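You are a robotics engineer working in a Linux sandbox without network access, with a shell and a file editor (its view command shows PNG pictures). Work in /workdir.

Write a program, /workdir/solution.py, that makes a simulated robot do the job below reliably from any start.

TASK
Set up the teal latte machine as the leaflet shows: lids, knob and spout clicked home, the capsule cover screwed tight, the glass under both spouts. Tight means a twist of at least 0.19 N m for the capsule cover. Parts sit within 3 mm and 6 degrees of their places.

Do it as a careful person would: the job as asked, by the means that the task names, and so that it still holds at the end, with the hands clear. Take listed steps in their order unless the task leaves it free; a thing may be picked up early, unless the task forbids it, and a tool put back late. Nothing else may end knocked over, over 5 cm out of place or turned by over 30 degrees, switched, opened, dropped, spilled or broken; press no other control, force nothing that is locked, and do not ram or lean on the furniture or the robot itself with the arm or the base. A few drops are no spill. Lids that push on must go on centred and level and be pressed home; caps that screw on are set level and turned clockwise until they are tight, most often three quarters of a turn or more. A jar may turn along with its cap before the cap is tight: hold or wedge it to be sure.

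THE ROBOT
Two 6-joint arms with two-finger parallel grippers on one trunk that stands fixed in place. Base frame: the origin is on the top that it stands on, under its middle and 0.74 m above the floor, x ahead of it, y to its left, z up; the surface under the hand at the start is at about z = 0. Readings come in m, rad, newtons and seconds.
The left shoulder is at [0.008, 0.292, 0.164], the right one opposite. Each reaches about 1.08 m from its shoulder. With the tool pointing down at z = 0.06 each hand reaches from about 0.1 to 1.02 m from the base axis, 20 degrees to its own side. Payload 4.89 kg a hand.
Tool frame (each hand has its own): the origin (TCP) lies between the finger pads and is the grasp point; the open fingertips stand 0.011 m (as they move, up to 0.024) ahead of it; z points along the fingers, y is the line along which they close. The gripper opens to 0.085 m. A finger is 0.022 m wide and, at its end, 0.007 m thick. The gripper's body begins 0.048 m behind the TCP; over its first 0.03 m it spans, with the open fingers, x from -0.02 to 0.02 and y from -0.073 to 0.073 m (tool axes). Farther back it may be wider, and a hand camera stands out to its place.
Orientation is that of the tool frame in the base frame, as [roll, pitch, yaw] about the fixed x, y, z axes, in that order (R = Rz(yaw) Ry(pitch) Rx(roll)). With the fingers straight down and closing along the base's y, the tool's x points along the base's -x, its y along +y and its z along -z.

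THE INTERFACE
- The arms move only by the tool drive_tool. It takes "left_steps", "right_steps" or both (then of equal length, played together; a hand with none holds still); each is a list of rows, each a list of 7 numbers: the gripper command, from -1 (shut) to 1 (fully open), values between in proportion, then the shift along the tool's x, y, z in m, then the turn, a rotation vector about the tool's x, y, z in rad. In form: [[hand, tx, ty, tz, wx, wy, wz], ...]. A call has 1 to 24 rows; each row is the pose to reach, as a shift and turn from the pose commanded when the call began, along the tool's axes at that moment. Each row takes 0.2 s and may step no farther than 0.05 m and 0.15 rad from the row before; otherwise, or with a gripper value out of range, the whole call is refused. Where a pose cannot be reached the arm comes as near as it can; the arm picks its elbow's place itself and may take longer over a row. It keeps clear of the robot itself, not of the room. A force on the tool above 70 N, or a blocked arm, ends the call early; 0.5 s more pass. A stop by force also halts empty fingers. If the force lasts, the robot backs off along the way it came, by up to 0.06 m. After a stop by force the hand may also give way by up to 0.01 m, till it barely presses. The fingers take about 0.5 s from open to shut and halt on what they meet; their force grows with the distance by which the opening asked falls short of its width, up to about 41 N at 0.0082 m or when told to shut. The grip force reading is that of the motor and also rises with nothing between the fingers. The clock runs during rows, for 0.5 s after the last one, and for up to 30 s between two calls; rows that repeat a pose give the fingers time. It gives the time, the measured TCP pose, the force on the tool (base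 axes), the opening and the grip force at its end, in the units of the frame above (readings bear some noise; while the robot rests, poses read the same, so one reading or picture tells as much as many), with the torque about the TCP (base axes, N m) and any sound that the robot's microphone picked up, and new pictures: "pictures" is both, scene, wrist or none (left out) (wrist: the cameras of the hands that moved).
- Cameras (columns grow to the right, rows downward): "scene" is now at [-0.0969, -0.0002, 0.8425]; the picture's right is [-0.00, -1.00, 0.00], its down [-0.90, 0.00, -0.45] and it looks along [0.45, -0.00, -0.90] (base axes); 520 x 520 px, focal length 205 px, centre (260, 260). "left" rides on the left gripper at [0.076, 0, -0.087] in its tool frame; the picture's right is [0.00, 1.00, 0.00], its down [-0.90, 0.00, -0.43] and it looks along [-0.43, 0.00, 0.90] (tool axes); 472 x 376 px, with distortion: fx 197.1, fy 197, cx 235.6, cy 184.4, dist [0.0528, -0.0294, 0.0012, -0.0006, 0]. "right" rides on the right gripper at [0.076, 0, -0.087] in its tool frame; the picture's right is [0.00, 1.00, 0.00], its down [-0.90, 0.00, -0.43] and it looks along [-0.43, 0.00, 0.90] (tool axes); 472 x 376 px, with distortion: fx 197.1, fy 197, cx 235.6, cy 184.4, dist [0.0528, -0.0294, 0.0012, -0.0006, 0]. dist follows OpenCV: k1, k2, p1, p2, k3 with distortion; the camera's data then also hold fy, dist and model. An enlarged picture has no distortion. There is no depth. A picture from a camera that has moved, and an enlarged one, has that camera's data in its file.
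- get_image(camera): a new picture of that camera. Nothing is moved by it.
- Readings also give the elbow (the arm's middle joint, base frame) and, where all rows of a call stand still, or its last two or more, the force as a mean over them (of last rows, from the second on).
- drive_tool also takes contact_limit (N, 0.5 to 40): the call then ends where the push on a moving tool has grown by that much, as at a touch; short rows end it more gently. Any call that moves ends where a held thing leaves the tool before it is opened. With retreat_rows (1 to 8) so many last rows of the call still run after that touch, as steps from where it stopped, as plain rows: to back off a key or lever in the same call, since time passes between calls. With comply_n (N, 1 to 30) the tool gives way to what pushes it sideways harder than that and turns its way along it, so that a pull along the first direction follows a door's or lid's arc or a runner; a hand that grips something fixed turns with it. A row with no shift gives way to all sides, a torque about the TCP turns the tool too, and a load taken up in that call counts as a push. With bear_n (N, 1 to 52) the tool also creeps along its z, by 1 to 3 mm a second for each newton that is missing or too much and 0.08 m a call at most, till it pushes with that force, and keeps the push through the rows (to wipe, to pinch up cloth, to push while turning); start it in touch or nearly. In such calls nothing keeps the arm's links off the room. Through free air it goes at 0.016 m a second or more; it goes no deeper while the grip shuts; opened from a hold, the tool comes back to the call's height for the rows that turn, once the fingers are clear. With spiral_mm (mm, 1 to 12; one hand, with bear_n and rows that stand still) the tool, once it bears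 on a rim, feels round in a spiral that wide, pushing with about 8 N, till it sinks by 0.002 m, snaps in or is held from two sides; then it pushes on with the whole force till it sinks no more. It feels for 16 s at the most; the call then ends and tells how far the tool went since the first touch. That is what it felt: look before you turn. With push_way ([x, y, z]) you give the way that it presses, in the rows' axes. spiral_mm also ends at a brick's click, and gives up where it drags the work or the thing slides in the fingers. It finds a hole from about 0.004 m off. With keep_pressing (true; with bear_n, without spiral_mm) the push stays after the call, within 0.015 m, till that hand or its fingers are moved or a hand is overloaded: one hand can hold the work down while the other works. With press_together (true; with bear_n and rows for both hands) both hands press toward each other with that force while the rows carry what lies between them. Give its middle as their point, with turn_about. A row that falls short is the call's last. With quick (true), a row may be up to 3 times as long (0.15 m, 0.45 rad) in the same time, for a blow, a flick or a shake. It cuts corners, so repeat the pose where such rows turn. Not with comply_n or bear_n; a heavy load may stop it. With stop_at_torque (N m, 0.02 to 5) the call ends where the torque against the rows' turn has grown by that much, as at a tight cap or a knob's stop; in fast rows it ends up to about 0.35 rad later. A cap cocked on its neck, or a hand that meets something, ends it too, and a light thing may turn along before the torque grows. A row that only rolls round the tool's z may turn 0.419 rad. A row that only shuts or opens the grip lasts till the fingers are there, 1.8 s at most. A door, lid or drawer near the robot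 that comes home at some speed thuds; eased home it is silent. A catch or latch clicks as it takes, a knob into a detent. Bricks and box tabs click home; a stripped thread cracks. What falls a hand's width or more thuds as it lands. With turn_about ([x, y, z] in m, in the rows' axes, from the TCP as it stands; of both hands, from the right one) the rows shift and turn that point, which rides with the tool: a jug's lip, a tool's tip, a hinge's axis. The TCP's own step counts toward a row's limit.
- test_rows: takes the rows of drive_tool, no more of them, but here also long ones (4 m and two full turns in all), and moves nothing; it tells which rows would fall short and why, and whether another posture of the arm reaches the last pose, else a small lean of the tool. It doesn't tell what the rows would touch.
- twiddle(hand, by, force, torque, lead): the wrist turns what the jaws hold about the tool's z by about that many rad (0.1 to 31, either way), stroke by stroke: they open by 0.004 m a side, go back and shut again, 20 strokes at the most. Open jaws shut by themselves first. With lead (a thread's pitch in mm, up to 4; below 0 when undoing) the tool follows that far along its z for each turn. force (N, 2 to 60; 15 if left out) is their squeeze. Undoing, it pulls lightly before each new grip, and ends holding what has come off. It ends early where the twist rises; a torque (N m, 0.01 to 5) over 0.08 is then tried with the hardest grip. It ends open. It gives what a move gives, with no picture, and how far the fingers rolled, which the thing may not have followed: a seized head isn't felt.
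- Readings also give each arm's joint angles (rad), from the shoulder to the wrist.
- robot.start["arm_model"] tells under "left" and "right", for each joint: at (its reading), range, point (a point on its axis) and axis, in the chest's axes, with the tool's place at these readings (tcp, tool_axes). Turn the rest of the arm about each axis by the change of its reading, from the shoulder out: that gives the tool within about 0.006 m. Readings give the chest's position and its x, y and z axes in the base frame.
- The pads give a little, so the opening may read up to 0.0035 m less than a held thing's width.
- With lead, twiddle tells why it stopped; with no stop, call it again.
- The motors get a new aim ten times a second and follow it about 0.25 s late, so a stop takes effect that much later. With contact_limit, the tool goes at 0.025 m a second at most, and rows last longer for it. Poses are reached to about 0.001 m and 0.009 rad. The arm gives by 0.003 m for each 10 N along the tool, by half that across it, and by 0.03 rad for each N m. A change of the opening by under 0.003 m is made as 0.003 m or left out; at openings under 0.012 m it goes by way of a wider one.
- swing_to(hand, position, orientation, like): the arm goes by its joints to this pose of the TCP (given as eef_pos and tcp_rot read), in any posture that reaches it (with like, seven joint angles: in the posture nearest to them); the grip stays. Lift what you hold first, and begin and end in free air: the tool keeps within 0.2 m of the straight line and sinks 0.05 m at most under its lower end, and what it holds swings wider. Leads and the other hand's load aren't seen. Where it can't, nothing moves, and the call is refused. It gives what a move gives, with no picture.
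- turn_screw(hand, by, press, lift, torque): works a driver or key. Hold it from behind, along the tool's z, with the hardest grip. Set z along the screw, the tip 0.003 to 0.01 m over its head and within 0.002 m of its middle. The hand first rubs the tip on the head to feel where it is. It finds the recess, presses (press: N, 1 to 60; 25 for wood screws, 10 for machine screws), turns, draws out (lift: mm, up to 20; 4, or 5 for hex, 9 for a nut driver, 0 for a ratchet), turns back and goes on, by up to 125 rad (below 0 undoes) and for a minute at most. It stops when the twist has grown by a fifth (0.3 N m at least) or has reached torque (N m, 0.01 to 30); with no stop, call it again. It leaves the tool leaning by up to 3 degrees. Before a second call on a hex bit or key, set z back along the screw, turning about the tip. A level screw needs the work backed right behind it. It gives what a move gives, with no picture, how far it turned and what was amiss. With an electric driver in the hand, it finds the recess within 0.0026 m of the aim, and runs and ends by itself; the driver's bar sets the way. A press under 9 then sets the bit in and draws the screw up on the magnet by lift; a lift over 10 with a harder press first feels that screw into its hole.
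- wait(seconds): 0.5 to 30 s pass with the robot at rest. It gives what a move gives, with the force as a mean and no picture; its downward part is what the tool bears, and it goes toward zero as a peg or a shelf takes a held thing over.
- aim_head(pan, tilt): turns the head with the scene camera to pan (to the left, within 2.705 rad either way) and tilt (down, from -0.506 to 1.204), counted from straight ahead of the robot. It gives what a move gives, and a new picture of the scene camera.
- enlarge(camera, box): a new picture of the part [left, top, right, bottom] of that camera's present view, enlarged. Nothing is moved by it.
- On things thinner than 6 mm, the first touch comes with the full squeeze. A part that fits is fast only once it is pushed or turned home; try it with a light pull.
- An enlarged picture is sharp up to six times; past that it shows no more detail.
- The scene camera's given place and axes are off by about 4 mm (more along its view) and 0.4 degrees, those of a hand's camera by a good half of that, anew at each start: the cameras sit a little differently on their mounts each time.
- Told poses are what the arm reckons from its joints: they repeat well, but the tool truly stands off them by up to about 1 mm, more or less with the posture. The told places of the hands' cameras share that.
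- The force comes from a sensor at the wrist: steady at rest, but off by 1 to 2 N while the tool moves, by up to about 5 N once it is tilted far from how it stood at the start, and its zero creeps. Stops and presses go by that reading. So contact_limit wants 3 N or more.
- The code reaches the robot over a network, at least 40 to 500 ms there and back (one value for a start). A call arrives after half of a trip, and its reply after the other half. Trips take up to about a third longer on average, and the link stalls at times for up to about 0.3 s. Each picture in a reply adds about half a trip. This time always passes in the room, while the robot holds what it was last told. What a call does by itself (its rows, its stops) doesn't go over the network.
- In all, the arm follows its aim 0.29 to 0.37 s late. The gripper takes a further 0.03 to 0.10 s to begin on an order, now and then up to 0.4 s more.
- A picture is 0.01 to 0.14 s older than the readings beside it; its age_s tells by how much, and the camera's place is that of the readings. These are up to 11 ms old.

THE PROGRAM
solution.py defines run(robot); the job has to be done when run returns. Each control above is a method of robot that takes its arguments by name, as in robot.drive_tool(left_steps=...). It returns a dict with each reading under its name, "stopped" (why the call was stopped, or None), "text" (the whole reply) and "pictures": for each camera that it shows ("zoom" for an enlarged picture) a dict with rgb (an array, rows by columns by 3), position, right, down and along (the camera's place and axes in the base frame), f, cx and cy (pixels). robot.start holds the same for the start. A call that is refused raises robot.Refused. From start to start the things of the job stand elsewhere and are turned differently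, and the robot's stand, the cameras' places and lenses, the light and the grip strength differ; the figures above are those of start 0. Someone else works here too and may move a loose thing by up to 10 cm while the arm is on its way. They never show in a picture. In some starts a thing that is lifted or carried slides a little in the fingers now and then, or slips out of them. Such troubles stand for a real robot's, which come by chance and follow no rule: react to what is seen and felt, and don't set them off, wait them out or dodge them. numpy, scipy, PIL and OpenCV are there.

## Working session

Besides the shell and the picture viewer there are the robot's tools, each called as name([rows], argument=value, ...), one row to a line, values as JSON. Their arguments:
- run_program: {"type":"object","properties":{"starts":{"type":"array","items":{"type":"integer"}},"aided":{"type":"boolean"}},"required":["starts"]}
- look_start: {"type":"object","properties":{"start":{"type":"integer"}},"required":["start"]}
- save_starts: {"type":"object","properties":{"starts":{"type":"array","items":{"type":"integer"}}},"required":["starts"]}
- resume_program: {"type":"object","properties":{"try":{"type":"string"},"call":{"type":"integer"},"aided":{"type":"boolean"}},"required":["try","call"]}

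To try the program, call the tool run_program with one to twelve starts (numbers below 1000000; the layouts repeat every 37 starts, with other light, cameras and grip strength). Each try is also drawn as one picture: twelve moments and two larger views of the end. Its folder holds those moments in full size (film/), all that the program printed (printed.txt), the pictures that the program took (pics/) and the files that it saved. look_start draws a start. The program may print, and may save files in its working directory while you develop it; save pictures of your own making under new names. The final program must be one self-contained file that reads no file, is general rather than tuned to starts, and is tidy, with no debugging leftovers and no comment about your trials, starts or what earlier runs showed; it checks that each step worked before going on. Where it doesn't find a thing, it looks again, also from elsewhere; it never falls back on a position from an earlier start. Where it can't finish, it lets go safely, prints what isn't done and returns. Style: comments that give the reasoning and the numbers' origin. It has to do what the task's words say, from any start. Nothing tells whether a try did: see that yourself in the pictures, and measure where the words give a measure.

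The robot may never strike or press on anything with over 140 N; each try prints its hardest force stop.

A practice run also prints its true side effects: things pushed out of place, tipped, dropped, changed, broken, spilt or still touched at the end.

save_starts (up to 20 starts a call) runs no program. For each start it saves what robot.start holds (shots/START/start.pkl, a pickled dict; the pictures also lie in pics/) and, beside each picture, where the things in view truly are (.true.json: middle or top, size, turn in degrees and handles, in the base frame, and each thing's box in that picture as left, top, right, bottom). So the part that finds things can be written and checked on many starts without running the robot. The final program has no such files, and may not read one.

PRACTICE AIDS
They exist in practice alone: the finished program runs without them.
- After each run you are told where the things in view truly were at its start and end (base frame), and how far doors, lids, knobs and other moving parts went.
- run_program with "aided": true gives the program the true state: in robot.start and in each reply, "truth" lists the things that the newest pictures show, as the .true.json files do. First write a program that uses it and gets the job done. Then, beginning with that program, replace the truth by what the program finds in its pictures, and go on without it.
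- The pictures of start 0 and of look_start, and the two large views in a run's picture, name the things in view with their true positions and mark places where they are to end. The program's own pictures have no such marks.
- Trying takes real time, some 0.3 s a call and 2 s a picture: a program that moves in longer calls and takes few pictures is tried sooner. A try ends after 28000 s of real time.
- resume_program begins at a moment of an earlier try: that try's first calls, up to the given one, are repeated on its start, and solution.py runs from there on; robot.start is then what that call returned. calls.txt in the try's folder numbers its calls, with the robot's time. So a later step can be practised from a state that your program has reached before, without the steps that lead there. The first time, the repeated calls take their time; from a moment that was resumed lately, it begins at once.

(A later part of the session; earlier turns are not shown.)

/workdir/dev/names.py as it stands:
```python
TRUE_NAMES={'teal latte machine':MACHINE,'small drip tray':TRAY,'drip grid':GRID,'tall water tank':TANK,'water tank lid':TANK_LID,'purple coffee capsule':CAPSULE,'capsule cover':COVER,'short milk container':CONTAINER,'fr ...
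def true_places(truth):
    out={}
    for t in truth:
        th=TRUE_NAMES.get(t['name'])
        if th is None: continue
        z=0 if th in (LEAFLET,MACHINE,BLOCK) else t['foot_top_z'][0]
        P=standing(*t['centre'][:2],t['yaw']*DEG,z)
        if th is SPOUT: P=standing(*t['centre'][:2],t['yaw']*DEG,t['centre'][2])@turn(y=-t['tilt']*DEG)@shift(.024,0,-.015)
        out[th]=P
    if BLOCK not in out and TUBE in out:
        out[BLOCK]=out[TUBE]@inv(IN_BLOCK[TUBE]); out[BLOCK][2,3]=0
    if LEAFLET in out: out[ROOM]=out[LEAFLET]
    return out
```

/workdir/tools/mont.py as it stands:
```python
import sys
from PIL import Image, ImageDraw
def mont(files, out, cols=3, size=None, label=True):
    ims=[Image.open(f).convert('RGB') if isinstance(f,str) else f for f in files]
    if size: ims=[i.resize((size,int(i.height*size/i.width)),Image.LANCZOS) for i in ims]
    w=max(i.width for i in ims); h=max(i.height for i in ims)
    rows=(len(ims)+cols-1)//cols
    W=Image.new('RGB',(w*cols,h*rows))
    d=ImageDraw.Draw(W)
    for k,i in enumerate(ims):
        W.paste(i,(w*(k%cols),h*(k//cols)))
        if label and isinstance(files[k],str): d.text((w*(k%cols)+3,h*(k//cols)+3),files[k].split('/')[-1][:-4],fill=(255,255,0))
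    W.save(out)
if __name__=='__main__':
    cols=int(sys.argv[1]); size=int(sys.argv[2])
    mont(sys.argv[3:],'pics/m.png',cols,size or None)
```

run_program(starts=[304,308])

```text
start 304: the program ran to its end; ended at 1281 s after 587 calls; force stops 0; side effects: none; picture: runs/027_start304/film.png
truly, at the start (base frame, m): teal latte machine middle [0.306, -0.015, 0.092], turned -88.0 degrees; small drip tray middle [0.204, 0.197, 0.012], turned -115.0 degrees; drip grid middle [0.402, 0.263, 0.007], turned -13.0 degrees; tall water tank middle [0.308, 0.213, 0.07], turned -75.0 degrees; purple coffee capsule middle [0.171, 0.033, 0.013], turned 124.0 degrees; short milk container middle [0.064, -0.163, 0.048], turned -138.0 degrees; suction tube middle [0.213, -0.319, 0.069], turned -84.0 degrees; latte glass middle [0.164, 0.296, 0.038], turned 147.0 degrees; water tank lid middle [0.388, 0.396, 0.013], turned -138.0 degrees; capsule cover middle [0.065, 0.089, 0.023], turned -151.0 degrees; frothing lid middle [0.32, -0.34, 0.015], turned -113.0 degrees; froth knob middle [0.429, -0.283, 0.011], turned 117.0 degrees; milk spout middle [0.206, -0.247, 0.038], turned -84.0 degrees; leaflet middle [0.519, -0.027, 0.233], turned -89.0 degrees; letter d middle [0.343, -0.496, 0.038], turned -90.0 degrees; letter e middle [0.343, -0.542, 0.038], turned -90.0 degrees
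truly, at the end (base frame, m): teal latte machine middle [0.306, -0.015, 0.092], turned -88.0 degrees; small drip tray middle [0.255, -0.02, 0.02], turned -88.0 degrees; drip grid middle [0.254, -0.02, 0.033], turned 92.0 degrees; tall water tank middle [0.324, 0.076, 0.082], turned -88.0 degrees; short milk container middle [0.265, -0.111, 0.06], turned 92.0 degrees; suction tube middle [0.269, -0.125, 0.083], turned -15.0 degrees; latte glass middle [0.253, -0.02, 0.078], turned -47.0 degrees; water tank lid middle [0.324, 0.076, 0.159], turned 92.0 degrees; capsule cover middle [0.331, -0.018, 0.198], turned -25.0 degrees; frothing lid middle [0.265, -0.111, 0.116], turned -88.0 degrees; froth knob middle [0.269, -0.125, 0.142], turned -137.0 degrees; milk spout middle [0.25, -0.061, 0.134], turned -88.0 degrees; leaflet middle [0.519, -0.027, 0.233], turned -89.0 degrees; letter d middle [0.343, -0.496, 0.038], turned -90.0 degrees; letter h middle [0.287, -0.496, 0.038], turned -90.0 degrees; drying block middle [0.209, -0.273, 0.018], turned -84.0 degrees
Trouble: the drip tray has slipped out of the fingers.
Trouble: the machine does not show where it was.
The latte machine is set up.

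start 308: the program ran to its end; ended at 1726 s after 770 calls; force stops 0; side effects: lm glass is still touched; picture: runs/027_start308/film.png
truly, at the start (base frame, m): teal latte machine middle [0.364, 0.098, 0.092], turned -94.0 degrees; small drip tray middle [0.205, 0.28, 0.012], turned 133.0 degrees; drip grid middle [0.095, 0.196, 0.007], turned 11.0 degrees; tall water tank middle [0.51, 0.35, 0.07], turned -50.0 degrees; purple coffee capsule middle [0.101, -0.014, 0.013], turned 117.0 degrees; short milk container middle [0.416, -0.278, 0.048], turned -163.0 degrees; suction tube middle [0.239, -0.206, 0.069], turned -87.0 degrees; water tank lid middle [0.464, 0.521, 0.013], turned 110.0 degrees; capsule cover middle [0.204, -0.003, 0.023], turned -41.0 degrees; frothing lid middle [0.106, -0.168, 0.015], turned -143.0 degrees; froth knob middle [0.305, -0.135, 0.011], turned 90.0 degrees; milk spout middle [0.236, -0.134, 0.038], turned -87.0 degrees; leaflet middle [0.579, 0.072, 0.233], turned -89.0 degrees; drying block middle [0.237, -0.16, 0.018], turned -87.0 degrees
truly, at the end (base frame, m): teal latte machine middle [0.364, 0.097, 0.092], turned -94.0 degrees; small drip tray middle [0.319, 0.098, 0.02], turned 86.0 degrees; drip grid middle [0.32, 0.102, 0.036], turned -95.0 degrees; tall water tank middle [0.392, 0.187, 0.082], turned -94.0 degrees; short milk container middle [0.313, 0.007, 0.06], turned 86.0 degrees; suction tube middle [0.316, -0.008, 0.083], turned -76.0 degrees; latte glass middle [0.12, 0.07, 0.109], turned -147.0 degrees; water tank lid middle [0.392, 0.187, 0.159], turned -95.0 degrees; capsule cover middle [0.389, 0.093, 0.198], turned 152.0 degrees; frothing lid middle [0.313, 0.007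, 0.116], turned -94.0 degrees; froth knob middle [0.316, -0.008, 0.142], turned 129.0 degrees; milk spout middle [0.304, 0.058, 0.134], turned -94.0 degrees; drying block middle [0.237, -0.16, 0.018], turned -87.0 degrees; letter h middle [0.337, -0.396, 0.038], turned -90.0 degrees; letter d middle [0.393, -0.396, 0.038], turned -90.0 degrees; letter i middle [0.337, -0.442, 0.038], turned -90.0 degrees
Trouble: the machine does not show where it was.
Trouble: the left hand was stopped in row 8 (left hand): the force on the tool changed by as much as was asked.
Trouble: the right hand was stopped in row 7 (right hand): the force on the tool changed by as much as was asked.
Trouble: the right hand was stopped in row 6 (right hand): the force on the tool changed by as much as was asked.
Trouble: the right hand was stopped in row 5 (right hand): the force on the tool changed by as much as was asked.
Trouble: the right hand was stopped in row 9 (right hand): the force on the tool changed by as much as was asked.
Trouble: the left hand was stopped in row 10 (left hand): the force on the tool changed by as much as was asked.
Trouble: the left hand was stopped in row 10 (left hand): the force on the tool changed by as much as was asked.
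Trouble: the right hand was stopped in row 7 (right hand): the force on the tool changed by as much as was asked.
Trouble: the right hand was stopped in row 7 (right hand): the force on the tool changed by as much as was asked.
Trouble: the left hand fell short of its goal.
Trouble: the left hand fell short of its goal.
Trouble: the left hand fell short of its goal.
Giving up: the glass could not be fitted.
Trouble: the left hand fell short of its goal.
Not fitted: glass.
```

View /workdir/runs/027_start308/film.png

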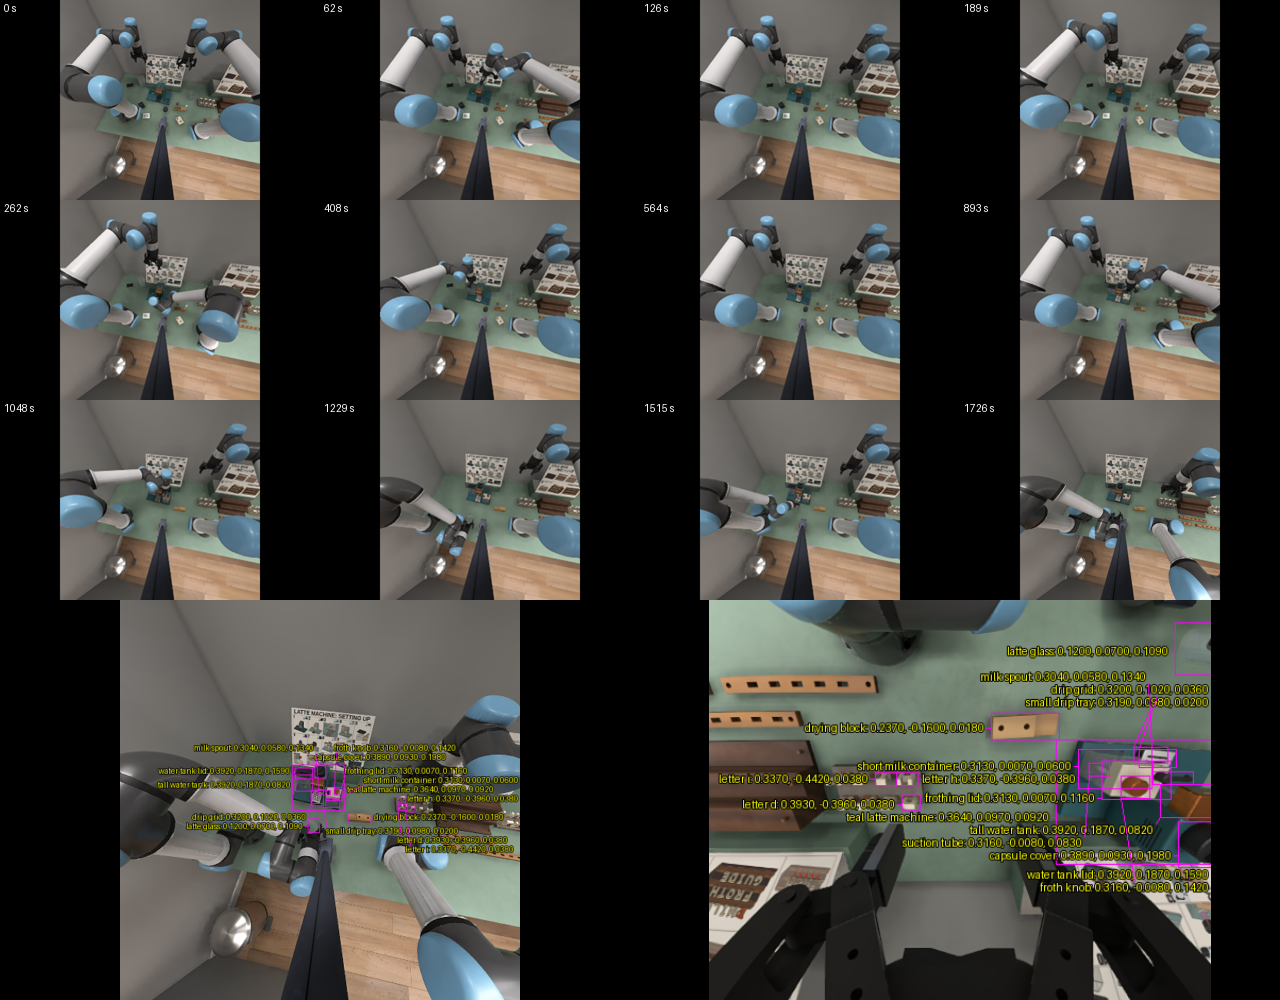

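```bash
cd /workdir && ls runs/027_start308 runs/027_start308/pics | head -80 && cat runs/027_start308/printed.txt && sed -n 1,292p src/c_kit.py
```

```text
runs/027_start308:
calls.txt
film
film.png
pics
printed.txt
solution.py

runs/027_start308/pics:
000_left.json
000_left.png
000_right.json
000_right.png
000_scene.json
000_scene.png
001_zoom.json
001_zoom.png
002_zoom.json
002_zoom.png
004_zoom.json
004_zoom.png
005_zoom.json
005_zoom.png
006_zoom.json
006_zoom.png
007_zoom.json
007_zoom.png
008_zoom.json
008_zoom.png
012_zoom.json
012_zoom.png
015_zoom.json
015_zoom.png
019_zoom.json
019_zoom.png
023_zoom.json
023_zoom.png
026_zoom.json
026_zoom.png
029_zoom.json
029_zoom.png
032_zoom.json
032_zoom.png
033_zoom.json
033_zoom.png
034_zoom.json
034_zoom.png
038_zoom.json
038_zoom.png
039_zoom.json
039_zoom.png
041_zoom.json
041_zoom.png
042_zoom.json
042_zoom.png
044_zoom.json
044_zoom.png
047_zoom.json
047_zoom.png
050_zoom.json
050_zoom.png
051_zoom.json
051_zoom.png
055_zoom.json
055_zoom.png
058_zoom.json
058_zoom.png
063_zoom.json
063_zoom.png
065_zoom.json
065_zoom.png
068_zoom.json
068_zoom.png
069_zoom.json
069_zoom.png
070_zoom.json
070_zoom.png
072_zoom.json
072_zoom.png
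073_zoom.json
Trouble: the machine does not show where it was.
Trouble: the left hand was stopped in row 8 (left hand): the force on the tool changed by as much as was asked.
Trouble: the right hand was stopped in row 7 (right hand): the force on the tool changed by as much as was asked.
Trouble: the right hand was stopped in row 6 (right hand): the force on the tool changed by as much as was asked.
Trouble: the right hand was stopped in row 5 (right hand): the force on the tool changed by as much as was asked.
Trouble: the right hand was stopped in row 9 (right hand): the force on the tool changed by as much as was asked.
Trouble: the left hand was stopped in row 10 (left hand): the force on the tool changed by as much as was asked.
Trouble: the left hand was stopped in row 10 (left hand): the force on the tool changed by as much as was asked.
Trouble: the right hand was stopped in row 7 (right hand): the force on the tool changed by as much as was asked.
Trouble: the right hand was stopped in row 7 (right hand): the force on the tool changed by as much as was asked.
Trouble: the left hand fell short of its goal.
Trouble: the left hand fell short of its goal.
Trouble: the left hand fell short of its goal.
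Giving up: the glass could not be fitted.
Trouble: the left hand fell short of its goal.
Not fitted: glass.


# ------------------------------------------------------------- the gripper
# Sizes in mm and tool axes, measured in pictures that one hand took of the other.

def fingertip(width):
    """How far the fingertips stand ahead of the TCP: they swing on links of 57 mm."""
    return .0245 - .0572 + math.sqrt(.0572 ** 2 - (width / 2 - .005) ** 2)


def finger_joints(width):
    """Half the opening, the fingertip's z, and the (y, z) of the joints of a finger's links."""
    half, tip = width / 2 / MM, fingertip(width) / MM
    knuckle = np.array([57, -64]) + np.array([7, -25]) * width / .085
    return half, tip, np.array([(13, -80), (half + 8, tip - 43), (half + 26, tip - 51), knuckle, (35, -90)])


@functools.lru_cache
def hand_shape(width):
    """What the hand hides from the cameras."""
    half, tip, joints = finger_joints(width)
    shape = Shape().body(18, 34, 12, [(-100, 0), (-50, 4)], edges=None).drum(38, [(-200, 0), (-100, 0)], edges=None)
    for side in (-1, 1):
        shape.box(10.5, 3.3, tip - 38, tip - 1, (0, side * (half + 4)), edges=None)
        shape.box(8, 3, tip - 40, tip - 6, (0, side * (half + 10)), edges=None)
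        for (a, b), depth in zip(zip(joints, joints[1:]), (18, 13, 13, 13)):
            y, z = b - a
            frame = shift(0, side * a[0] * MM, a[1] * MM) @ turn(x=math.atan2(-side * y, z))
            shape.box(depth, 6, -3, math.hypot(y, z) + 3, frame=frame, edges=None)
    return shape


@functools.lru_cache
def hand_balls(width):
    """Balls (x, y, z, radius in m) that fill the hand: those of the fingers, and the rest."""
    half, tip, joints = finger_joints(width)
    fingers = [(x, half + 3.5, tip - z, 3.5) for x in (-7.5, 0, 7.5) for z in (3.5, 11, 21, 33)]
    fingers += [(x, half + 8, tip - z, 5) for x in (-3, 3) for z in (11, 21, 33)]
    body = [(x, *(a + (b - a) * share), 8) for (a, b), depth in zip(zip(joints, joints[1:]), (12, 7, 7, 7))
            for x in (-depth, depth) for share in (.5, 1)]
    body += [(0, 9, -64, 17), (0, 25, -84, 19)]
    fingers, body = (np.vstack([side, np.multiply(side, (1, -1, 1, 1))]) for side in (fingers, body))
    body = np.vstack([body, [(0, 0, -z, 40) for z in (115, 140, 170, 200)],
                      [(-42, 0, -95, 18), (-42, 0, -112, 18), (82, 0, -99, 21), (54, 0, -108, 12)]])
    return fingers * MM, body * MM


@dataclass(eq=False)
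class Grip:
    """The tool's pose in a part's frame, the part's width there, the tilt in degrees, and how little it is liked."""
    tool: np.ndarray
    width: float
    tilt: float
    cost: float


def tool_at(point, yaw, tilt, width):
    """The tool with its fingertips' middle at this point.

    With yaw and tilt 0 the fingers point down and close along y, with the camera towards -x;
    a tilt leans the hand towards its camera's side.
    """
    return shift(*point) @ turn(z=yaw) @ turn(y=math.pi - tilt) @ shift(z=-fingertip(width))


def grips(width, low, yaws=(0,), tilts=(0, 15, -15, 30, -30, 45, -45), ahead=(0,), best_tilt=0, cost=0):
    """Ways to hold a part where it is this wide, with no fingertip lower than 'low' (mm).

    Yaws and tilts are in degrees; 'ahead' moves the fingertips along the pads' width.
    """
    out = []
    for yaw, tilt, step in itertools.product(yaws, tilts, ahead):
        # The lower corner of a tilted pad, which is 22 mm wide, sets the height.
        point = apply(turn(z=yaw * DEG), [step * MM, 0, (low + 11 * abs(math.sin(tilt * DEG))) * MM])
        out.append(Grip(tool_at(point, yaw * DEG, tilt * DEG, width * MM), width * MM, abs(tilt),
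                        cost + abs(tilt - best_tilt) / 15))
    return out


def slanted(width, height, yaws=(0,), tilts=(45, 60, 90, 120, 135, 180), up=0):
    """Ways to hold a fallen part, with the fingertips at this height of its axis (mm), tilted to either side.

    Going from one slant to the opposite one, the hand turns the part by a quarter. 'up' moves the pads
    along their width, away from the bench. Pads that stand square reach 4 mm past the axis.
    """
    return [Grip(tool_at((0, 0, height * MM), yaw * DEG, tilt * DEG, width * MM)
                 @ shift(up * MM * np.sign(tilt), 0, 4 * MM * (tilt % 90 == 0)),
                 width * MM, abs(tilt), abs(abs(tilt) % 90 - 45) / 30)
            for yaw in yaws for tilt in {*tilts, *np.negative(tilts)} - {-180}]


def endwise(width, middle, past, tilts=(0,)):
    """Ways to hold a fallen part with the fingers closing along its axis, at this point (x, z) and so far past it.

    They serve to take it away from what it has rolled against.
    """
    frame = shift(middle[0] * MM, 0, middle[1] * MM)
    return [Grip(frame @ turn(x=side * 90 * DEG) @ grip.tool, grip.width, 90, grip.cost)
            for side in (1, -1) for grip in grips(width, -past, (0, 180), tilts, cost=2)]


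def by_the_nozzle():
    """Ways to hold the spout that lies on its side: by its nozzle, whose axis is 4 mm over the bench.

    The pads' corners reach 3.5 mm past that axis. They close level, though the spout slopes by 4 degrees.
    Unless the camera is on the side of the spout's top, a finger hides its head.
    """
    nozzle = shift(-.053, 0, .004) @ turn(y=28.3 * DEG)
    return [Grip(nozzle @ grip.tool, grip.width, 90, grip.cost + 4 * (grip.tool[2, 0] < 0)) for tilt in (36, 45, 52, 58)
            for grip in slanted(8, 0, (86, 94, 266, 274), (tilt,), up=11 - 3.5 / math.cos(tilt * DEG))]


# ----------------------------------------------------- the machine's parts
# All sizes (mm) were measured in the hand cameras' pictures. A thing's frame stands under
# its middle; the machine's x runs to its right and its y to its back.

class Thing:
    """period: the turn after which it looks the same (0: round). colours: what it looks like.

    rests: how it stands on the bench, with a span of headings. falls: the same for how it may lie after a fall.
    """

    def __init__(self, name, shape, period=2 * math.pi, colours=()):
        self.name, self.shape, self.period, self.colours = name, shape, period, colours
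        self.height = shape.samples[:, 2].max(initial=0)
        self.radius = np.hypot(*shape.samples[:, :2].T).max(initial=0)
        self.rests, self.falls = [(np.eye(4), (0, period))], []


class Part(Thing):
    """A thing that has a seat on a host.

    depth: how far (mm) it sinks between first entering the seat and being home. catch: the last
    stretch of that, which takes a push or a thread.
    """

    def __init__(self, name, shape, period, colours, grips, host, seat, depth, catch=0, round_=False):
        super().__init__(name, shape, period, colours)
        self.grips, self.host = grips, host
        self.seat, self.depth, self.catch = shift(*np.multiply(seat, MM)), depth * MM, catch * MM
        # The turns that make no difference to a grip or to the seat.
        self.turns = [turn(z=a) for a in np.arange(0, 6.28, 15 * DEG if round_ or not period else period)]
        self.fallen_grips = []

    def may_fall(self, attitudes, fallen_grips):
        """Note how it may come to lie, as (roll, pitch, spin about its axis) in degrees, and how it is held then."""
        self.fallen_grips = fallen_grips
        for roll, pitch, spin in np.multiply(attitudes, DEG):
            pose = turn(roll, pitch) @ turn(z=spin)
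            points = apply(pose, self.shape.samples[:, :3])
            middle = (points.min(0) + points.max(0)) / 2
            rest = shift(-middle[0], -middle[1], -points[:, 2].min()) @ pose
            self.falls.append((rest, (0, self.period if lean_of(pose) > 179 * DEG else 2 * math.pi)))


def machine_shape():
    shape = Shape()
    for half, middle in ((58.5, -84.5), (55.5, 87.5)):
        shape.box(half, 85, 3, 28, (middle, 0), hides=False)
    shape.box(29, 47, 3, 28, (3, 38), edges=None, hides=False).line([(-26, -9), (32, -9)], 28)
    shape.box(143, 85, 0, 4, edges=None)
    shape.mark(38.7, 28.2, 0, 28, (95, -45)).mark(43.7, 28.2, 0, 28, (-91, 20)).ring(8, 13, (-91, 20), 1)
    shape.body(41.5, 41.5, 5, [(28, 0), (172, 0), (174, .8), (175, 2.5)], (3, 38), edges='outline')
    shape.body(34, 21, 3, [(138, 0), (172, 0), (173.5, .6), (174.5, 2)], (3, -23.5), edges='outline')
    shape.drum(7, [(127, 3), (138, 0)], (3, -35), edges=None)
    shape.drum(22.5, [(175, 0), (183, 0)], (3, 25.2), edges=None, hides=False)
    shape.ring(22.5, 183, (3, 25.2), 1).ring(20.5, 183, (3, 25.2), -1)
    for i, j in itertools.product(range(-2, 3), repeat=2):
        shape.mark(1.3, 1.3, 0, 175, (3 + 4.7 * i, 25.2 + 4.7 * j), -1)
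    return shape


def grid_shape():
    shape = Shape()
    for slot in range(6):
        shape.mark(19.3, 2, 0, 14, (0, (slot - 2.5) * 9.5)).mark(19.3, 2, 0, 0, (0, (slot - 2.5) * 9.5), face=-1)
    # Each slot fits the next one too, so the slots must not outvote the outline.
    shape.samples[:, 14] *= np.where(np.abs(shape.samples[:, 3]) > .5, .2, 1)
    return shape.box(28, 37, 6, 14).box(24.5, 33.5, 0, 5.5, edges='outline')


def vessel_shape(half, height):
    """A clear box with walls of 2.5 mm, whose rim is lighter than its surroundings."""
    shape = Shape(clear=True).body(half, 27, 4, [(0, 0), (height, 0)], edges='outline')
    return shape.mark(half, 27, 4, height, tone=1).mark(half - 2.5, 24.5, 2, height, tone=-1)


def frothing_lid_shape():
    shape = Shape().box(38, 27.5, 6, 30).box(34.3, 23.6, 0, 6, edges='outline')
    for hole in ((-26, -13), (14, 4)):
        shape.ring(8.3, 30, hole, -1).ring(6, 30, hole, 1).ring(4.8, 30, hole, -1)
    return shape


MACHINE = Thing('machine', machine_shape(), colours=('teal',))
TRAY = Part('drip tray',
            Shape().body(28, 37, 4, [(0, 2), (2, 0), (23.3, 0), (24, .7)], edges='outline', hides=False)
            .hollow(25.6, 34.6, 6, 24, 2).mark(26, 35, 2, 24).mark(23.5, 32.5, 0, 6.4, tone=1),
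            math.pi, ('grey',),
            grips(56, 6, (90,), (12, 20, 28, 0), (-30,), 12) + grips(56, 6, (90,), (-24, -32), (30,), -24, 1.5)
            + grips(56, 6, (90,), cost=2) + grips(74, 6, cost=2),
            MACHINE, (3, -45, 8), 20)
GRID = Part('drip grid', grid_shape(), math.pi, ('grey', 'cream'),
            grips(56, 7, (90,), (12, 18, 26, 34), (-24, -14), 18) + grips(56, 7, (90,), (-34, -42), (24, 14), -34, 1.5)
            + grips(56, 7, (90,), (0,), cost=2) + grips(74, 7, cost=2),
            TRAY, (0, 0, 18), 6)
TANK = Part('water tank', vessel_shape(42.5, 140), math.pi, ('clear',),
            grips(54, 108), MACHINE, (-91, 20, 13), 15)
TANK_LID = Part('tank lid',
                Shape().body(43, 27.5, 2, [(6, 1), (7, 0), (11, 0), (12, 1)], edges='outline')
                .body(21.5, 6, 2.5, [(12, 0), (24.5, 0), (26, 1.5)], edges='outline')
                .box(39.3, 23.7, 0, 6, edges='outline'),
                math.pi, ('grey',), grips(12, 13.5) + grips(43, 13.5, (90,), cost=1.5), TANK, (0, 0, 134), 6, catch=2)
CAPSULE = Part('capsule',
               Shape().drum(18.3, [(0, 0), (1, 0)], edges='outline')
               .drum(14.7, [(1, 0), (23, 2.6), (26, 4.2)], edges='outline').ring(10.5, 26),
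               0, ('purple',), grips(26.5, 10), MACHINE, (3, 25.2, 175), 8)
COVER = Part('capsule cover',
             Shape().drum(27.5, [(0, 0), (32, 0), (34, 2.1)], edges='outline').ring(25.4, 34)
             .body(21.2, 5, 2, [(34, 0), (45, 0), (46, 1)], edges='outline'),
             math.pi, ('grey',), grips(55, 12, tilts=(0, 20, -20)), MACHINE, (3, 25.2, 175), 8, catch=3.3,
             round_=True)
CONTAINER = Part('milk container', vessel_shape(37.5, 95), math.pi, ('clear',),
                 grips(54, 63) + grips(75, 63, (90,), cost=2), MACHINE, (95, -45, 13), 15)
FROTHING_LID = Part('frothing lid', frothing_lid_shape(), 2 * math.pi, ('cream',),
                    grips(55, 9, (0, 180)) + grips(76, 9, (90, 270), cost=2), CONTAINER, (0, 0, 89), 6, catch=2)
TUBE = Part('suction tube',
            Shape().drum(4.3, [(0, 0), (111, 0)], edges='outline')
            .drum(8.05, [(111, 0), (125, 0)]).ring(2, 125, tone=-1),
            0, ('grey', 'cream'), grips(16, 112.5), FROTHING_LID, (14, 4, -81), 111)
KNOB = Part('froth knob',
            Shape().drum(14, [(0, 0), (20, 0), (22, 2)], edges='outline').ring(12, 22).ring(9, 0, face=-1),
            0, ('brown',), grips(28, 4), TUBE, (0, 0, 111), 14, catch=2)
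SPOUT = Part('milk spout',
             Shape().drum(4.3, [(0, 0), (12, 0)], edges='outline')
             .drum(7.9, [(12, 0), (28.2, 0), (30, 1.8)], edges='outline').ring(6.1, 30)
             .rod(4, (0, 0, 20.5), (-46, 0, 17), edges='outline').rod(4, (-46, 0, 17), (-53, 0, 4), edges='outline'),
             2 * math.pi, ('grey',), grips(16, 14.5, (0, 180)), FROTHING_LID, (-26, -13, 18), 12, catch=2)
GLASS = Part('glass',
             Shape(clear=True).drum(27.75, [(0, 5.4), (76.3, 0)], edges='outline')
             .ring(27.75, 76.3, tone=1).ring(24.7, 76.3, tone=-1).ring(19.8, 6.5, tone=1),
             0, ('clear',), grips(52.5, 42, (0,), (-70, -60, -52, -45, -38, 45, 55, 0), best_tilt=-60),
             GRID, (0, -1, 14), 0)
# The leaflet's order.
PARTS = [TRAY, GRID, TANK, TANK_LID, CAPSULE, COVER, CONTAINER, FROTHING_LID, TUBE, KNOB, SPOUT, GLASS]

# The attitudes follow from the shapes. The grid and the tank lid don't stay on their edges: let go
# at 75 degrees, they tip over onto their feet.
FLAT_SIDES = [(90, 0, 0), (0, 90, 0), (180, 0, 0)]
TRAY.may_fall(FLAT_SIDES, slanted(56, 12, (90,)) + slanted(74, 12))
GRID.may_fall([(75, 0, 0), (180, 0, 0)], slanted(56, 4.5, (90,), (135,)) + slanted(56, 3, (90,), (120,))
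              + slanted(56, 9, (90,), (180,)) + slanted(74, 9, tilts=(180,)))
TANK.may_fall(FLAT_SIDES, slanted(54, 115, tilts=(45, 90)) + slanted(54, 25, tilts=(135, 180)))
TANK_LID.may_fall([(75, 0, 0), (0, 75, 0), (147, 0, 0)], slanted(55, 9, tilts=(120, 135, 180))
                  + slanted(78.6, -3, (90,), (130,)) + slanted(78.6, 1, (90,), (180,)))
CAPSULE.may_fall([(0, 105.7, 0), (0, 180, 0)],
                 slanted(26.5, 15, tilts=(45, 60, 75)) + slanted(36.6, 9, tilts=(135, 150, 180)))
COVER.may_fall([(0, 90, spin) for spin in (0, 45, 90, 135)] + [(0, 150, 90), (0, 180, 0)],
               slanted(55, 18) + endwise(46, (0, 23), 3))
CONTAINER.may_fall(FLAT_SIDES, slanted(54, 70, tilts=(45, 90)) + slanted(75, 70, (90,), (45, 90))
                   + slanted(54, 25, tilts=(135, 180)))
FROTHING_LID.may_fall(FLAT_SIDES + [(-90, 0, 0), (0, -90, 0)], slanted(55, 18, (0, 180)) + slanted(76, 18, (90, 270)))
TUBE.may_fall([(0, 88.1, 0)], slanted(16, 118.4, tilts=(60,), up=-2) + slanted(16, 117, tilts=(90,))
              + [grip for height in (30, 60, 90) for grip in slanted(8.6, height, tilts=(90,))])
KNOB.may_fall([(0, 90, 0), (0, 180, 0)], slanted(28, 11) + endwise(22, (0, 11), 3))
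# From its head the spout is brought onto its side, by way of a stand with the arm up from which it rolls over.
SPOUT.may_fall([(90, 0, 4.3), (-90, 0, -4.3), (0, 98, 0), (0, 192, 0)],
               by_the_nozzle() + slanted(15.8, 21, tilts=(45, 140, 180)) + endwise(30, (0, 15), 5, (0, 25, -25))
               + endwise(8, (-27, 18.5), 4.5, (0, 25, -25)))
GLASS.may_fall([(0, 86, 0), (0, 180, 0)], slanted(52.5, 50, tilts=(45, 90)) + slanted(48, 24, tilts=(135, 180))
               + endwise(76, (0, 38), 3))

# The tube and the spout are stuck in a wooden block, at these places; the spout sags in its hole.
BLOCK = Thing('drying block', Shape().box(40, 20, 0, 36, (22.5, 0)).box(22.5, 20, 0, 26, (-40, 0)), colours=('brown',))
IN_BLOCK = {TUBE: shift(.0465, 0, .006), SPOUT: shift(-.0023, 0, .024) @ turn(y=-3 * DEG)}
TUBE.rests = SPOUT.rests = []

# The leaflet (A3) leans back by 28 degrees. Where it stands at first tells where its riser, the bench's
# walls and the pendant lamp are, and from where on the bench belongs to the neighbouring job.
LEAFLET = Thing('leaflet', Shape().box(210, 1, 0, 301, frame=shift(0, -.0925, .1) @ turn(x=-28.3 * DEG)),
                colours=('grey', 'cream'))
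LEAFLET.rests = [(np.eye(4), (-120 * DEG, -60 * DEG))]
ROOM = Thing('room', Shape().box(220, 103, 0, 98, (0, -3), edges=None)
             .box(100, 900, 0, 1500, (-710, 0), edges=None).box(1500, 100, 0, 1500, (0, 195), edges=None)
             .box(300, 60, 0, 75, (740, -200), edges=None).box(300, 120, 0, 380, (880, 0), edges=None)
             .box(200, 400, 0, 200, (990, -300), edges=None)
             .drum(320, [(725, 0), (1400, 0)], (285, -630), edges=None, hides=False))

# In the base frame: the bench's top, and the mast of the scene camera.
BENCH = Thing('bench', Shape().box(2000, 2000, -100, 0, edges=None, hides=False))
MAST = Thing('mast', Shape().drum(51, [(0, 0), (45, 0)], edges=None).drum(44, [(45, 0), (88, 0)], edges=None)
             .box(92, 28, 88, 108, (-17, 0), edges=None).rod(21, (-2, 0, 105), (-100, 0, 515), edges=None)
```

```bash
cd /workdir && head -c 2500 runs/027_start308/calls.txt; echo; wc runs/027_start308/calls.txt; cat runs/027_start308/pics/044_zoom.json; cat tools/dv.py; cat dev/log.py | head -150
```

```text
1 0.2 s enlarge
2 10.9 s enlarge
3 11.4 s enlarge
4 11.9 s enlarge
5 12.4 s enlarge
6 12.9 s enlarge
7 13.5 s enlarge
8 30.0 s drive_tool
9 33.3 s drive_tool
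10 33.7 s enlarge
11 37.6 s drive_tool
12 37.9 s enlarge
13 44.0 s drive_tool
14 45.6 s drive_tool
15 45.9 s enlarge
16 53.7 s drive_tool
17 57.8 s drive_tool
18 58.1 s enlarge
19 62.0 s drive_tool
20 62.4 s enlarge
21 68.3 s drive_tool
22 68.7 s enlarge
23 76.9 s drive_tool
24 77.2 s enlarge
25 80.9 s enlarge
26 81.5 s enlarge
27 90.6 s drive_tool
28 92.5 s drive_tool
29 92.9 s enlarge
30 96.3 s enlarge
31 99.4 s enlarge
32 102.5 s enlarge
33 105.7 s enlarge
34 110.7 s drive_tool
35 111.1 s enlarge
36 117.3 s drive_tool
37 117.7 s enlarge
38 119.7 s enlarge
39 126.3 s drive_tool
40 132.1 s drive_tool
41 132.4 s enlarge
42 140.7 s drive_tool
43 141.0 s enlarge
44 145.3 s drive_tool
45 151.2 s drive_tool
46 153.2 s drive_tool
47 153.6 s enlarge
48 159.0 s drive_tool
49 159.4 s enlarge
50 166.4 s drive_tool
51 166.8 s enlarge
52 167.3 s enlarge
53 167.8 s enlarge
54 168.3 s enlarge
55 168.8 s enlarge
56 169.3 s enlarge
57 169.8 s enlarge
58 176.8 s drive_tool
59 177.1 s enlarge
60 189.3 s drive_tool
61 190.6 s drive_tool
62 197.0 s drive_tool
63 198.2 s drive_tool
64 199.7 s drive_tool
65 200.1 s enlarge
66 202.2 s drive_tool
67 205.1 s drive_tool
68 205.4 s enlarge
69 207.6 s drive_tool
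70 209.2 s drive_tool
71 211.5 s drive_tool
72 211.9 s enlarge
73 212.8 s enlarge
74 213.3 s enlarge
75 213.9 s enlarge
76 214.5 s enlarge
77 215.0 s enlarge
78 215.6 s enlarge
79 216.1 s enlarge
80 216.7 s enlarge
81 217.3 s enlarge
82 217.8 s enlarge
83 223.4 s drive_tool
84 228.8 s drive_tool
85 229.2 s enlarge
86 230.1 s enlarge
87 233.7 s drive_tool
88 235.2 s drive_tool
89 236.8 s drive_tool
90 241.7 s drive_tool
91 243.2 s drive_tool
92 246.0 s drive_tool
93 247.8 s drive_tool
94 252.3 s drive_tool
95 255.6 s drive_tool
96 260.1 s drive_tool
97 261.7 s drive_tool
98 264.1 s drive_tool
99 266.1 s drive_tool
100 266.4 s enlarge
101 267.4 s enlarge
102 268.0 s enlarge
103 268.6 s enlarge
104 269.2 s enlarge
105 269.7 s enlarge
106 270.3 s enlarge
107 270.8 s enlarge
108 271.4 s enlarge
109 272.0 s enlarge
110 279.0 s drive_tool
111 280.6 s drive_tool
112 280.9 s enlarge
113 283.0 s drive_tool
114 285.4 s drive_tool
115 285.8 s enlarge
116 288.0 s drive_tool
117 289.6 s drive_tool
118 291.2 s drive_tool
119 292.7 s drive_tool
120 294.6 s drive_tool
121 296.9 s drive_tool
122 297.3 s enlarge
123 298.2 s enlarge
124 29
  770  3080 16836 runs/027_start308/calls.txt
{"position": [0.2593, -0.1711, 0.364], "right": [-0.0007, -1.0, -0.0039], "down": [-0.7784, -0.0019, 0.6277], "along": [-0.6277, 0.0035, -0.7784], "f": 606.7, "cx": 254.1, "cy": 559.9, "age_s": 0.109}import sys,pickle,glob,os
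sys.path.insert(0,'/workdir/tools')
for _f in sorted(glob.glob('/workdir/src/*.py')):
    exec(compile(open(_f).read(),_f,'exec'))
from mont import mont
from PIL import Image
np.set_printoptions(precision=2,suppress=True,linewidth=170)
def draw(view,items,scale=1,label='',reach=None):
    im=cv2.resize(view.rgb,None,fx=scale,fy=scale,interpolation=cv2.INTER_CUBIC).copy()
    for shape,seen in items:
        s,px,n,d,w=view.edges(shape,seen)
        for p in px:
            cv2.circle(im,tuple(np.round(((p+.5)*scale-.5)*8).astype(int)),6,(255,0,0),-1,cv2.LINE_AA,3)
    cv2.putText(im,label,(3,12),0,.42,(255,255,0),1,cv2.LINE_AA)
    return Image.fromarray(im)
exec(open('/workdir/dev/names.py').read())
BY_NAME={t.name:t for t in PARTS+[MACHINE,BLOCK,LEAFLET,ROOM,BENCH,MAST]}
def load_log(run):
    L=pickle.load(open(glob.glob(f'/workdir/runs/{run}*/log.pkl')[0],'rb'))
    for p in L: p['rgb']=cv2.imdecode(p['rgb'],cv2.IMREAD_UNCHANGED)
    return L
class Fake:
    def __init__(s,i=0): s.start=pickle.load(open(f'/workdir/shots/{i}/start.pkl','rb'))
def job_at(p,start=0):
    j=Job(Fake(start)); j.places={BY_NAME[k]:v for k,v in p['places'].items()}
    for h in j.hands:
        d=p['hands'][h.side]; h.pose=d['pose']; h.joints=d['joints']; h.width=d['width']; h.camera.mount[:]=d['mount']; h.camera.on_carrier=d.get('on_carrier',h.camera.on_carrier); h.load=d['load'] and (BY_NAME[d['load'][0]],d['load'][1])
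    j.seated=[BY_NAME[n] for n in p.get('seated',[])]
    j.dropped={BY_NAME[n] for n in p.get('dropped',[])}
    j.scene.mount[:]=p.get('scene_mount',0)
    if p['cam']=='scene': j.scene.on_carrier=Camera(p,np.eye(4)).on_carrier
    return j
def view_of(p,j=None):
    j=j or job_at(p); h=[h for h in j.hands if h.side==p['cam']]; h=h[0] if h else None
    return j,h,j.outlook(h,picture=p)

import pickle, traceback, os, builtins, time as _time
from PIL import Image as _Image
np.set_printoptions(precision=2,suppress=True,linewidth=200)
DEV={'truth':{},'n':0,'log':[],'job':None,'fits':[],'t':0,'notes':[]}
os.makedirs('fits',exist_ok=True)
_TR=open('trace.txt','w')
def trace(*a): builtins.print(*a,file=_TR,flush=True)
def print(*a):
    trace('>>>',*a); builtins.print(f"#{DEV['n']}",*a)
SHAPES={id(t.shape):t for t in TRUE_NAMES.values()}
class _Robot:
    def __init__(s,robot): s.robot=robot; s.start=robot.start; s.Refused=robot.Refused
    def __getattr__(s,control):
        def f(**a):
            DEV['n']+=1; r=getattr(s.robot,control)(**a); DEV['last']=r; return r
        return f
_call=Cell.call
def _logged(self,control,**a):
    DEV['job']=self; DEV['last']=None
    try: return _call(self,control,**a)
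    finally:
        if DEV['last']: _note(self,control,a,DEV['last'])
def _note(self,control,a,r):
    DEV['t']=r.get('time',DEV['t'])
    for t in r.get('truth') or []:
        o=DEV['truth'].get(t['name']); DEV['truth'][t['name']]=t
        th=TRUE_NAMES.get(t['name'])
        if o and th in self.places and th not in self.seated and DEV.get('stage')!='slide_tray' and norm(np.subtract(o['centre'],t['centre']))>.004 and norm(np.subtract(t['centre'][:2],self.places[th][:2,3]))>(.03 if th is SPOUT else .006): print(f"TRUTH MOVED {t['name']} {o['centre']} -> {t['centre']} tilt {t.get('tilt')}")
    if DEV.get('stage') in ('press','let_go','press_with_fingertips') and TUBE in self.seated and KNOB in self.seated and SPOUT not in self.seated:
        tp=true_places(DEV['truth'].values())
        if SPOUT in tp and FROTHING_LID in tp: trace(f"    #{DEV['n']} spoutyaw {DEV['stage']} {wrap(yaw_of(tp[SPOUT])-yaw_of(tp[FROTHING_LID]))/DEG:.0f}", 'fresh' if any(TRUE_NAMES.get(t['name']) is SPOUT for t in r.get('truth') or []) else 'stale')
    extra=[l for l in r['text'].split('\n') if l and not l.startswith(('left_','right_','time','chest','head pan','left:','right:','zoom','scene','left joints allow','right joints allow'))]
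    h=[x for x in self.hands if x.side+'_steps' in a or a.get('hand')==x.side]
    if h and (r['stopped'] or extra or control!='drive_tool' or DEV.get('all')):
        h=h[0]; txt=' | '.join(extra).replace('the force on the tool changed by as much as was asked; the commanded pose now lies on the row\'s line, as far along as the tool got','TOUCH')
        trace(f"    #{DEV['n']} t={r['time']:.0f} {control} {h.side} p={h.pose[:3,3]*1e3} F={h.force} M={np.array(r[h.side+'_moment'])} w={h.width*1e3:.1f} ff={r[h.side+'_finger_force']}", txt[:330])
    for k,p in r['pictures'].items():
        DEV['log'].append(dict(p,n=DEV['n'],kind=k,cam=a.get('camera'),truth=dict(DEV['truth']),seen=[t['name'] for t in r.get('truth') or []],stage=DEV.get('stage'),
            places={t.name:P.copy() for t,P in self.places.items()},seated=[t.name for t in self.seated],scene_mount=self.scene.mount.copy(),
            hunches=[(t.name,P.copy()) for t,P in self.hunches],dropped=[t.name for t in self.dropped],
            hands={x.side:dict(pose=x.pose.copy(),joints=x.joints.copy(),width=x.width,mount=x.camera.mount.copy(),on_carrier=x.camera.on_carrier,load=x.load and (x.load[0].name,x.load[1].copy())) for x in self.hands}))
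        DEV['log'][-1]['rgb']=cv2.imencode('.png',p['rgb'])[1]
Cell.call=_logged
def _vs(thing,T):
    tr=true_places(DEV['truth'].values()).get(thing)
    return '' if tr is None else f"vs truth {(T[:3,3]-tr[:3,3])*1e3} {wrap(yaw_of(T)-yaw_of(tr),thing.period or 1e-9)/DEG:.1f}"
def _save(v,shape,T,label):
    im=v.rgb.copy()
    for p in v.edges(shape,inv(v.pose)@T)[1]: cv2.circle(im,tuple(np.round(p*8).astype(int)),6,(255,0,0),-1,cv2.LINE_AA,3)
    cv2.putText(im,f"{DEV['n']} {label}",(3,14),0,.5,(255,255,0),1,cv2.LINE_AA)
    _Image.fromarray(im).save(f"fits/{DEV['n']:04d}_{label[:-5].replace(' ','_')}.jpg",quality=85)
_refit=refit
def refit(view,shape,pose,spread,*a,**k):
    new,met=_refit(view,shape,pose,spread,*a,**k)
    if not DEV.get('seeking') and DEV.get('stage') in ('measure_seat','calibrate'): DEV['fits'].append((view,shape,pose,new,met))
    return new,met
_seek=seek
def seek(view,shape,pose,*a,**k):
    DEV['seeking']=True
    try: new,met=_seek(view,shape,pose,*a,**k)
    finally: DEV['seeking']=False
    if DEV.get('stage') in ('measure','measure_load','check'): DEV['fits'].append((view,shape,pose,new,met))
    return new,met
_fit=fit
def fit(terms,spread,reaches,start=0.):
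    x,met=_fit(terms,spread,reaches,start)
    if spread is AS_A_WHOLE: trace(f"    #{DEV['n']} whole met {met:.2f} x {x/MM_DEG}")
    return x,met
_cands=candidates
def candidates(rests,views):
    t0=_time.process_time(); out=_cands(rests,views)
    trace(f"    #{DEV['n']} search {len(rests)} rests, {len(views)} views, {_time.process_time()-t0:.1f} s")
    for m,t,T in out[:16]:
        if m>.3: trace(f"        {m:.2f} {t.name} {T[:3,3]*1e3} lean {lean_of(T)/DEG:.0f} {_vs(t,T)}")
    return out
_ident=identify
def identify(view,things,hunch):
    m,t,T=out=_ident(view,things,hunch)
    trace(f"    #{DEV['n']} identify {hunch[0].name} -> {m:.2f} {t.name} {T[:3,3]*1e3} lean {lean_of(T)/DEG:.0f} {_vs(t,T)}")
    _save(view,t.shape,T,f"{t.name} {m:.2f}")
    return out
_rum=rummage
def rummage(views,part,hunch):
    t0=_time.process_time(); m,T=out=_rum(views,part,hunch)
    tr=[t for t in DEV['truth'].values() if TRUE_NAMES.get(t['name']) is part]
    off=f"off {(apply(T,(0,0,part.height/2))-tr[0]['centre'])*1e3} true tilt {tr[0]['tilt']}" if tr else ''
    trace(f"    #{DEV['n']} rummage {part.name} {len(views)} views at {hunch[:3,3]*1e3} -> {m:.2f} lean {lean_of(T)/DEG:.0f} {off} {_time.process_time()-t0:.0f} s")
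    DEV['log'][-1]['rummage']=(len(views),part.name,hunch)
    _save(views[0],part.shape,T,f"rum {part.name} {m:.2f}")
    return out
_judge=judge
def judge(views,thing,pose):
    r=_judge(views,thing,pose)
    if DEV.get('stage')=='review': trace(f"    #{DEV['n']} review {DEV['log'][-1]['cam']} {thing.name} met {r[1]:.2f} moved {norm(r[0][:3,3]-pose[:3,3])*1e3:.1f}", 'DOUBT' if r[1]<.4 or norm(r[0][:3,3]-pose[:3,3])>.005 else '')
    return r
def _flush():
    F=DEV['fits']; DEV['fits']=[]
    for v,shape,pose,new,met in F:
        key=id(shape)
        thing=SHAPES[key]; name=thing.name
        trace(f"    #{DEV['n']} {DEV.get('was')} {name} met {met:.2f} moved {(new[:3,3]-pose[:3,3])*1e3} {rotvec(inv(pose)@new)/DEG}",_vs(thing,new))
        _save(v,shape,new,f"{name} {met:.2f}")
def _wrap(name,announce,flush=False,after=None):
    f=getattr(Job,name,None)
    if f is None: return
    def g(self,*a,**k):
        d=[x.name if isinstance(x,Thing) else x.side if isinstance(x,Hand) else f"{x.part.name} [{x.hand.side} cost {x.cost:.1f} tilt {math.asin(np.clip(x.tool[2,0],-1,1))/-DEG:.0f} w {x.grip.width*1e3:.0f}{' BENCH' if x.spot is not None else ''}]" if isinstance(x,Plan) else '' for x in a]
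        if announce: trace(f"#{DEV['n']} t={DEV['t']:.0f} == {name}",*d)
        old=DEV.get('stage'); DEV['stage']=name; was=DEV.get('all')
        if name in ('press',): DEV['all']=True
        if flush: DEV['fits']=[]
        try: return f(self,*a,**k)
        finally:
            DEV['stage']=old; DEV['all']=was; DEV['was']=name
            if flush: _flush()
            if after: after(self,*a)
    setattr(Job,name,g)
def _short(self,hand,part,goal=None):
    if hand.load and goal is not None: trace(f"    {part.name}: load - goal {(hand.load_pose[:3,3]-goal[:3,3])*1e3} F={hand.force}")
def _cal(self,hand=None):
    c=hand.camera if hand else self.scene
    if MACHINE in self.places: trace('    mount',c.mount[:3]*1e3,c.mount[3:]/DEG,'machine',_vs(MACHINE,self.places[MACHINE]),'leaflet',_vs(LEAFLET,self.places.get(LEAFLET,np.eye(4))))
for _n in ('take','put','finish','set_down','slide_tray','press_with_fingertips','screw','back_off','detour','go_and_see','lose','wind_up','tiles','hand_on','righting','parking'): _wrap(_n,True)
_wrap('calibrate',True,True,after=_cal); _wrap('get_bearings',True,after=_cal)
for _n in ('review','follow_hunches','let_go'): _wrap(_n,False)
for _n in ('measure','measure_load','measure_seat','check'): _wrap(_n,False,True)
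for _n in ('insert','press'): _wrap(_n,False,after=_short)
_run=run
def run(robot):
    for t in robot.start.get('truth') or []: DEV['truth'][t['name']]=t
    try: _run(_Robot(robot))
    except Exception:
        trace(traceback.format_exc()); builtins.print(traceback.format_exc()[-600:])
    pickle.dump(DEV['log'],open('log.pkl','wb'))
    job=DEV['job']
    if DEV['truth']:
        job.call('get_image',camera='scene')
        TP=true_places(DEV['truth'].values()); W={MACHINE:TP[MACHINE]}; bad=[]
        for p in PARTS:
            W[p]=W[p.host]@p.seat; d=inv(W[p])@TP[p]; yaw=wrap(yaw_of(d),p.period if len(p.turns)<3 else 1e-9)/DEG
            trace('final',p.name,d[:3,3]*1e3,round(yaw,1))
            if norm(d[:3,3])>.0025 or abs(yaw)>4: bad.append(f"{p.name} {norm(d[:3,3])*1e3:.1f} mm {yaw:.0f} deg")
        builtins.print('off:',bad if len(bad)<4 else len(bad))
    builtins.print(f"calls {DEV['n']} time {DEV['t']:.0f} cpu {_time.process_time():.0f}")
```

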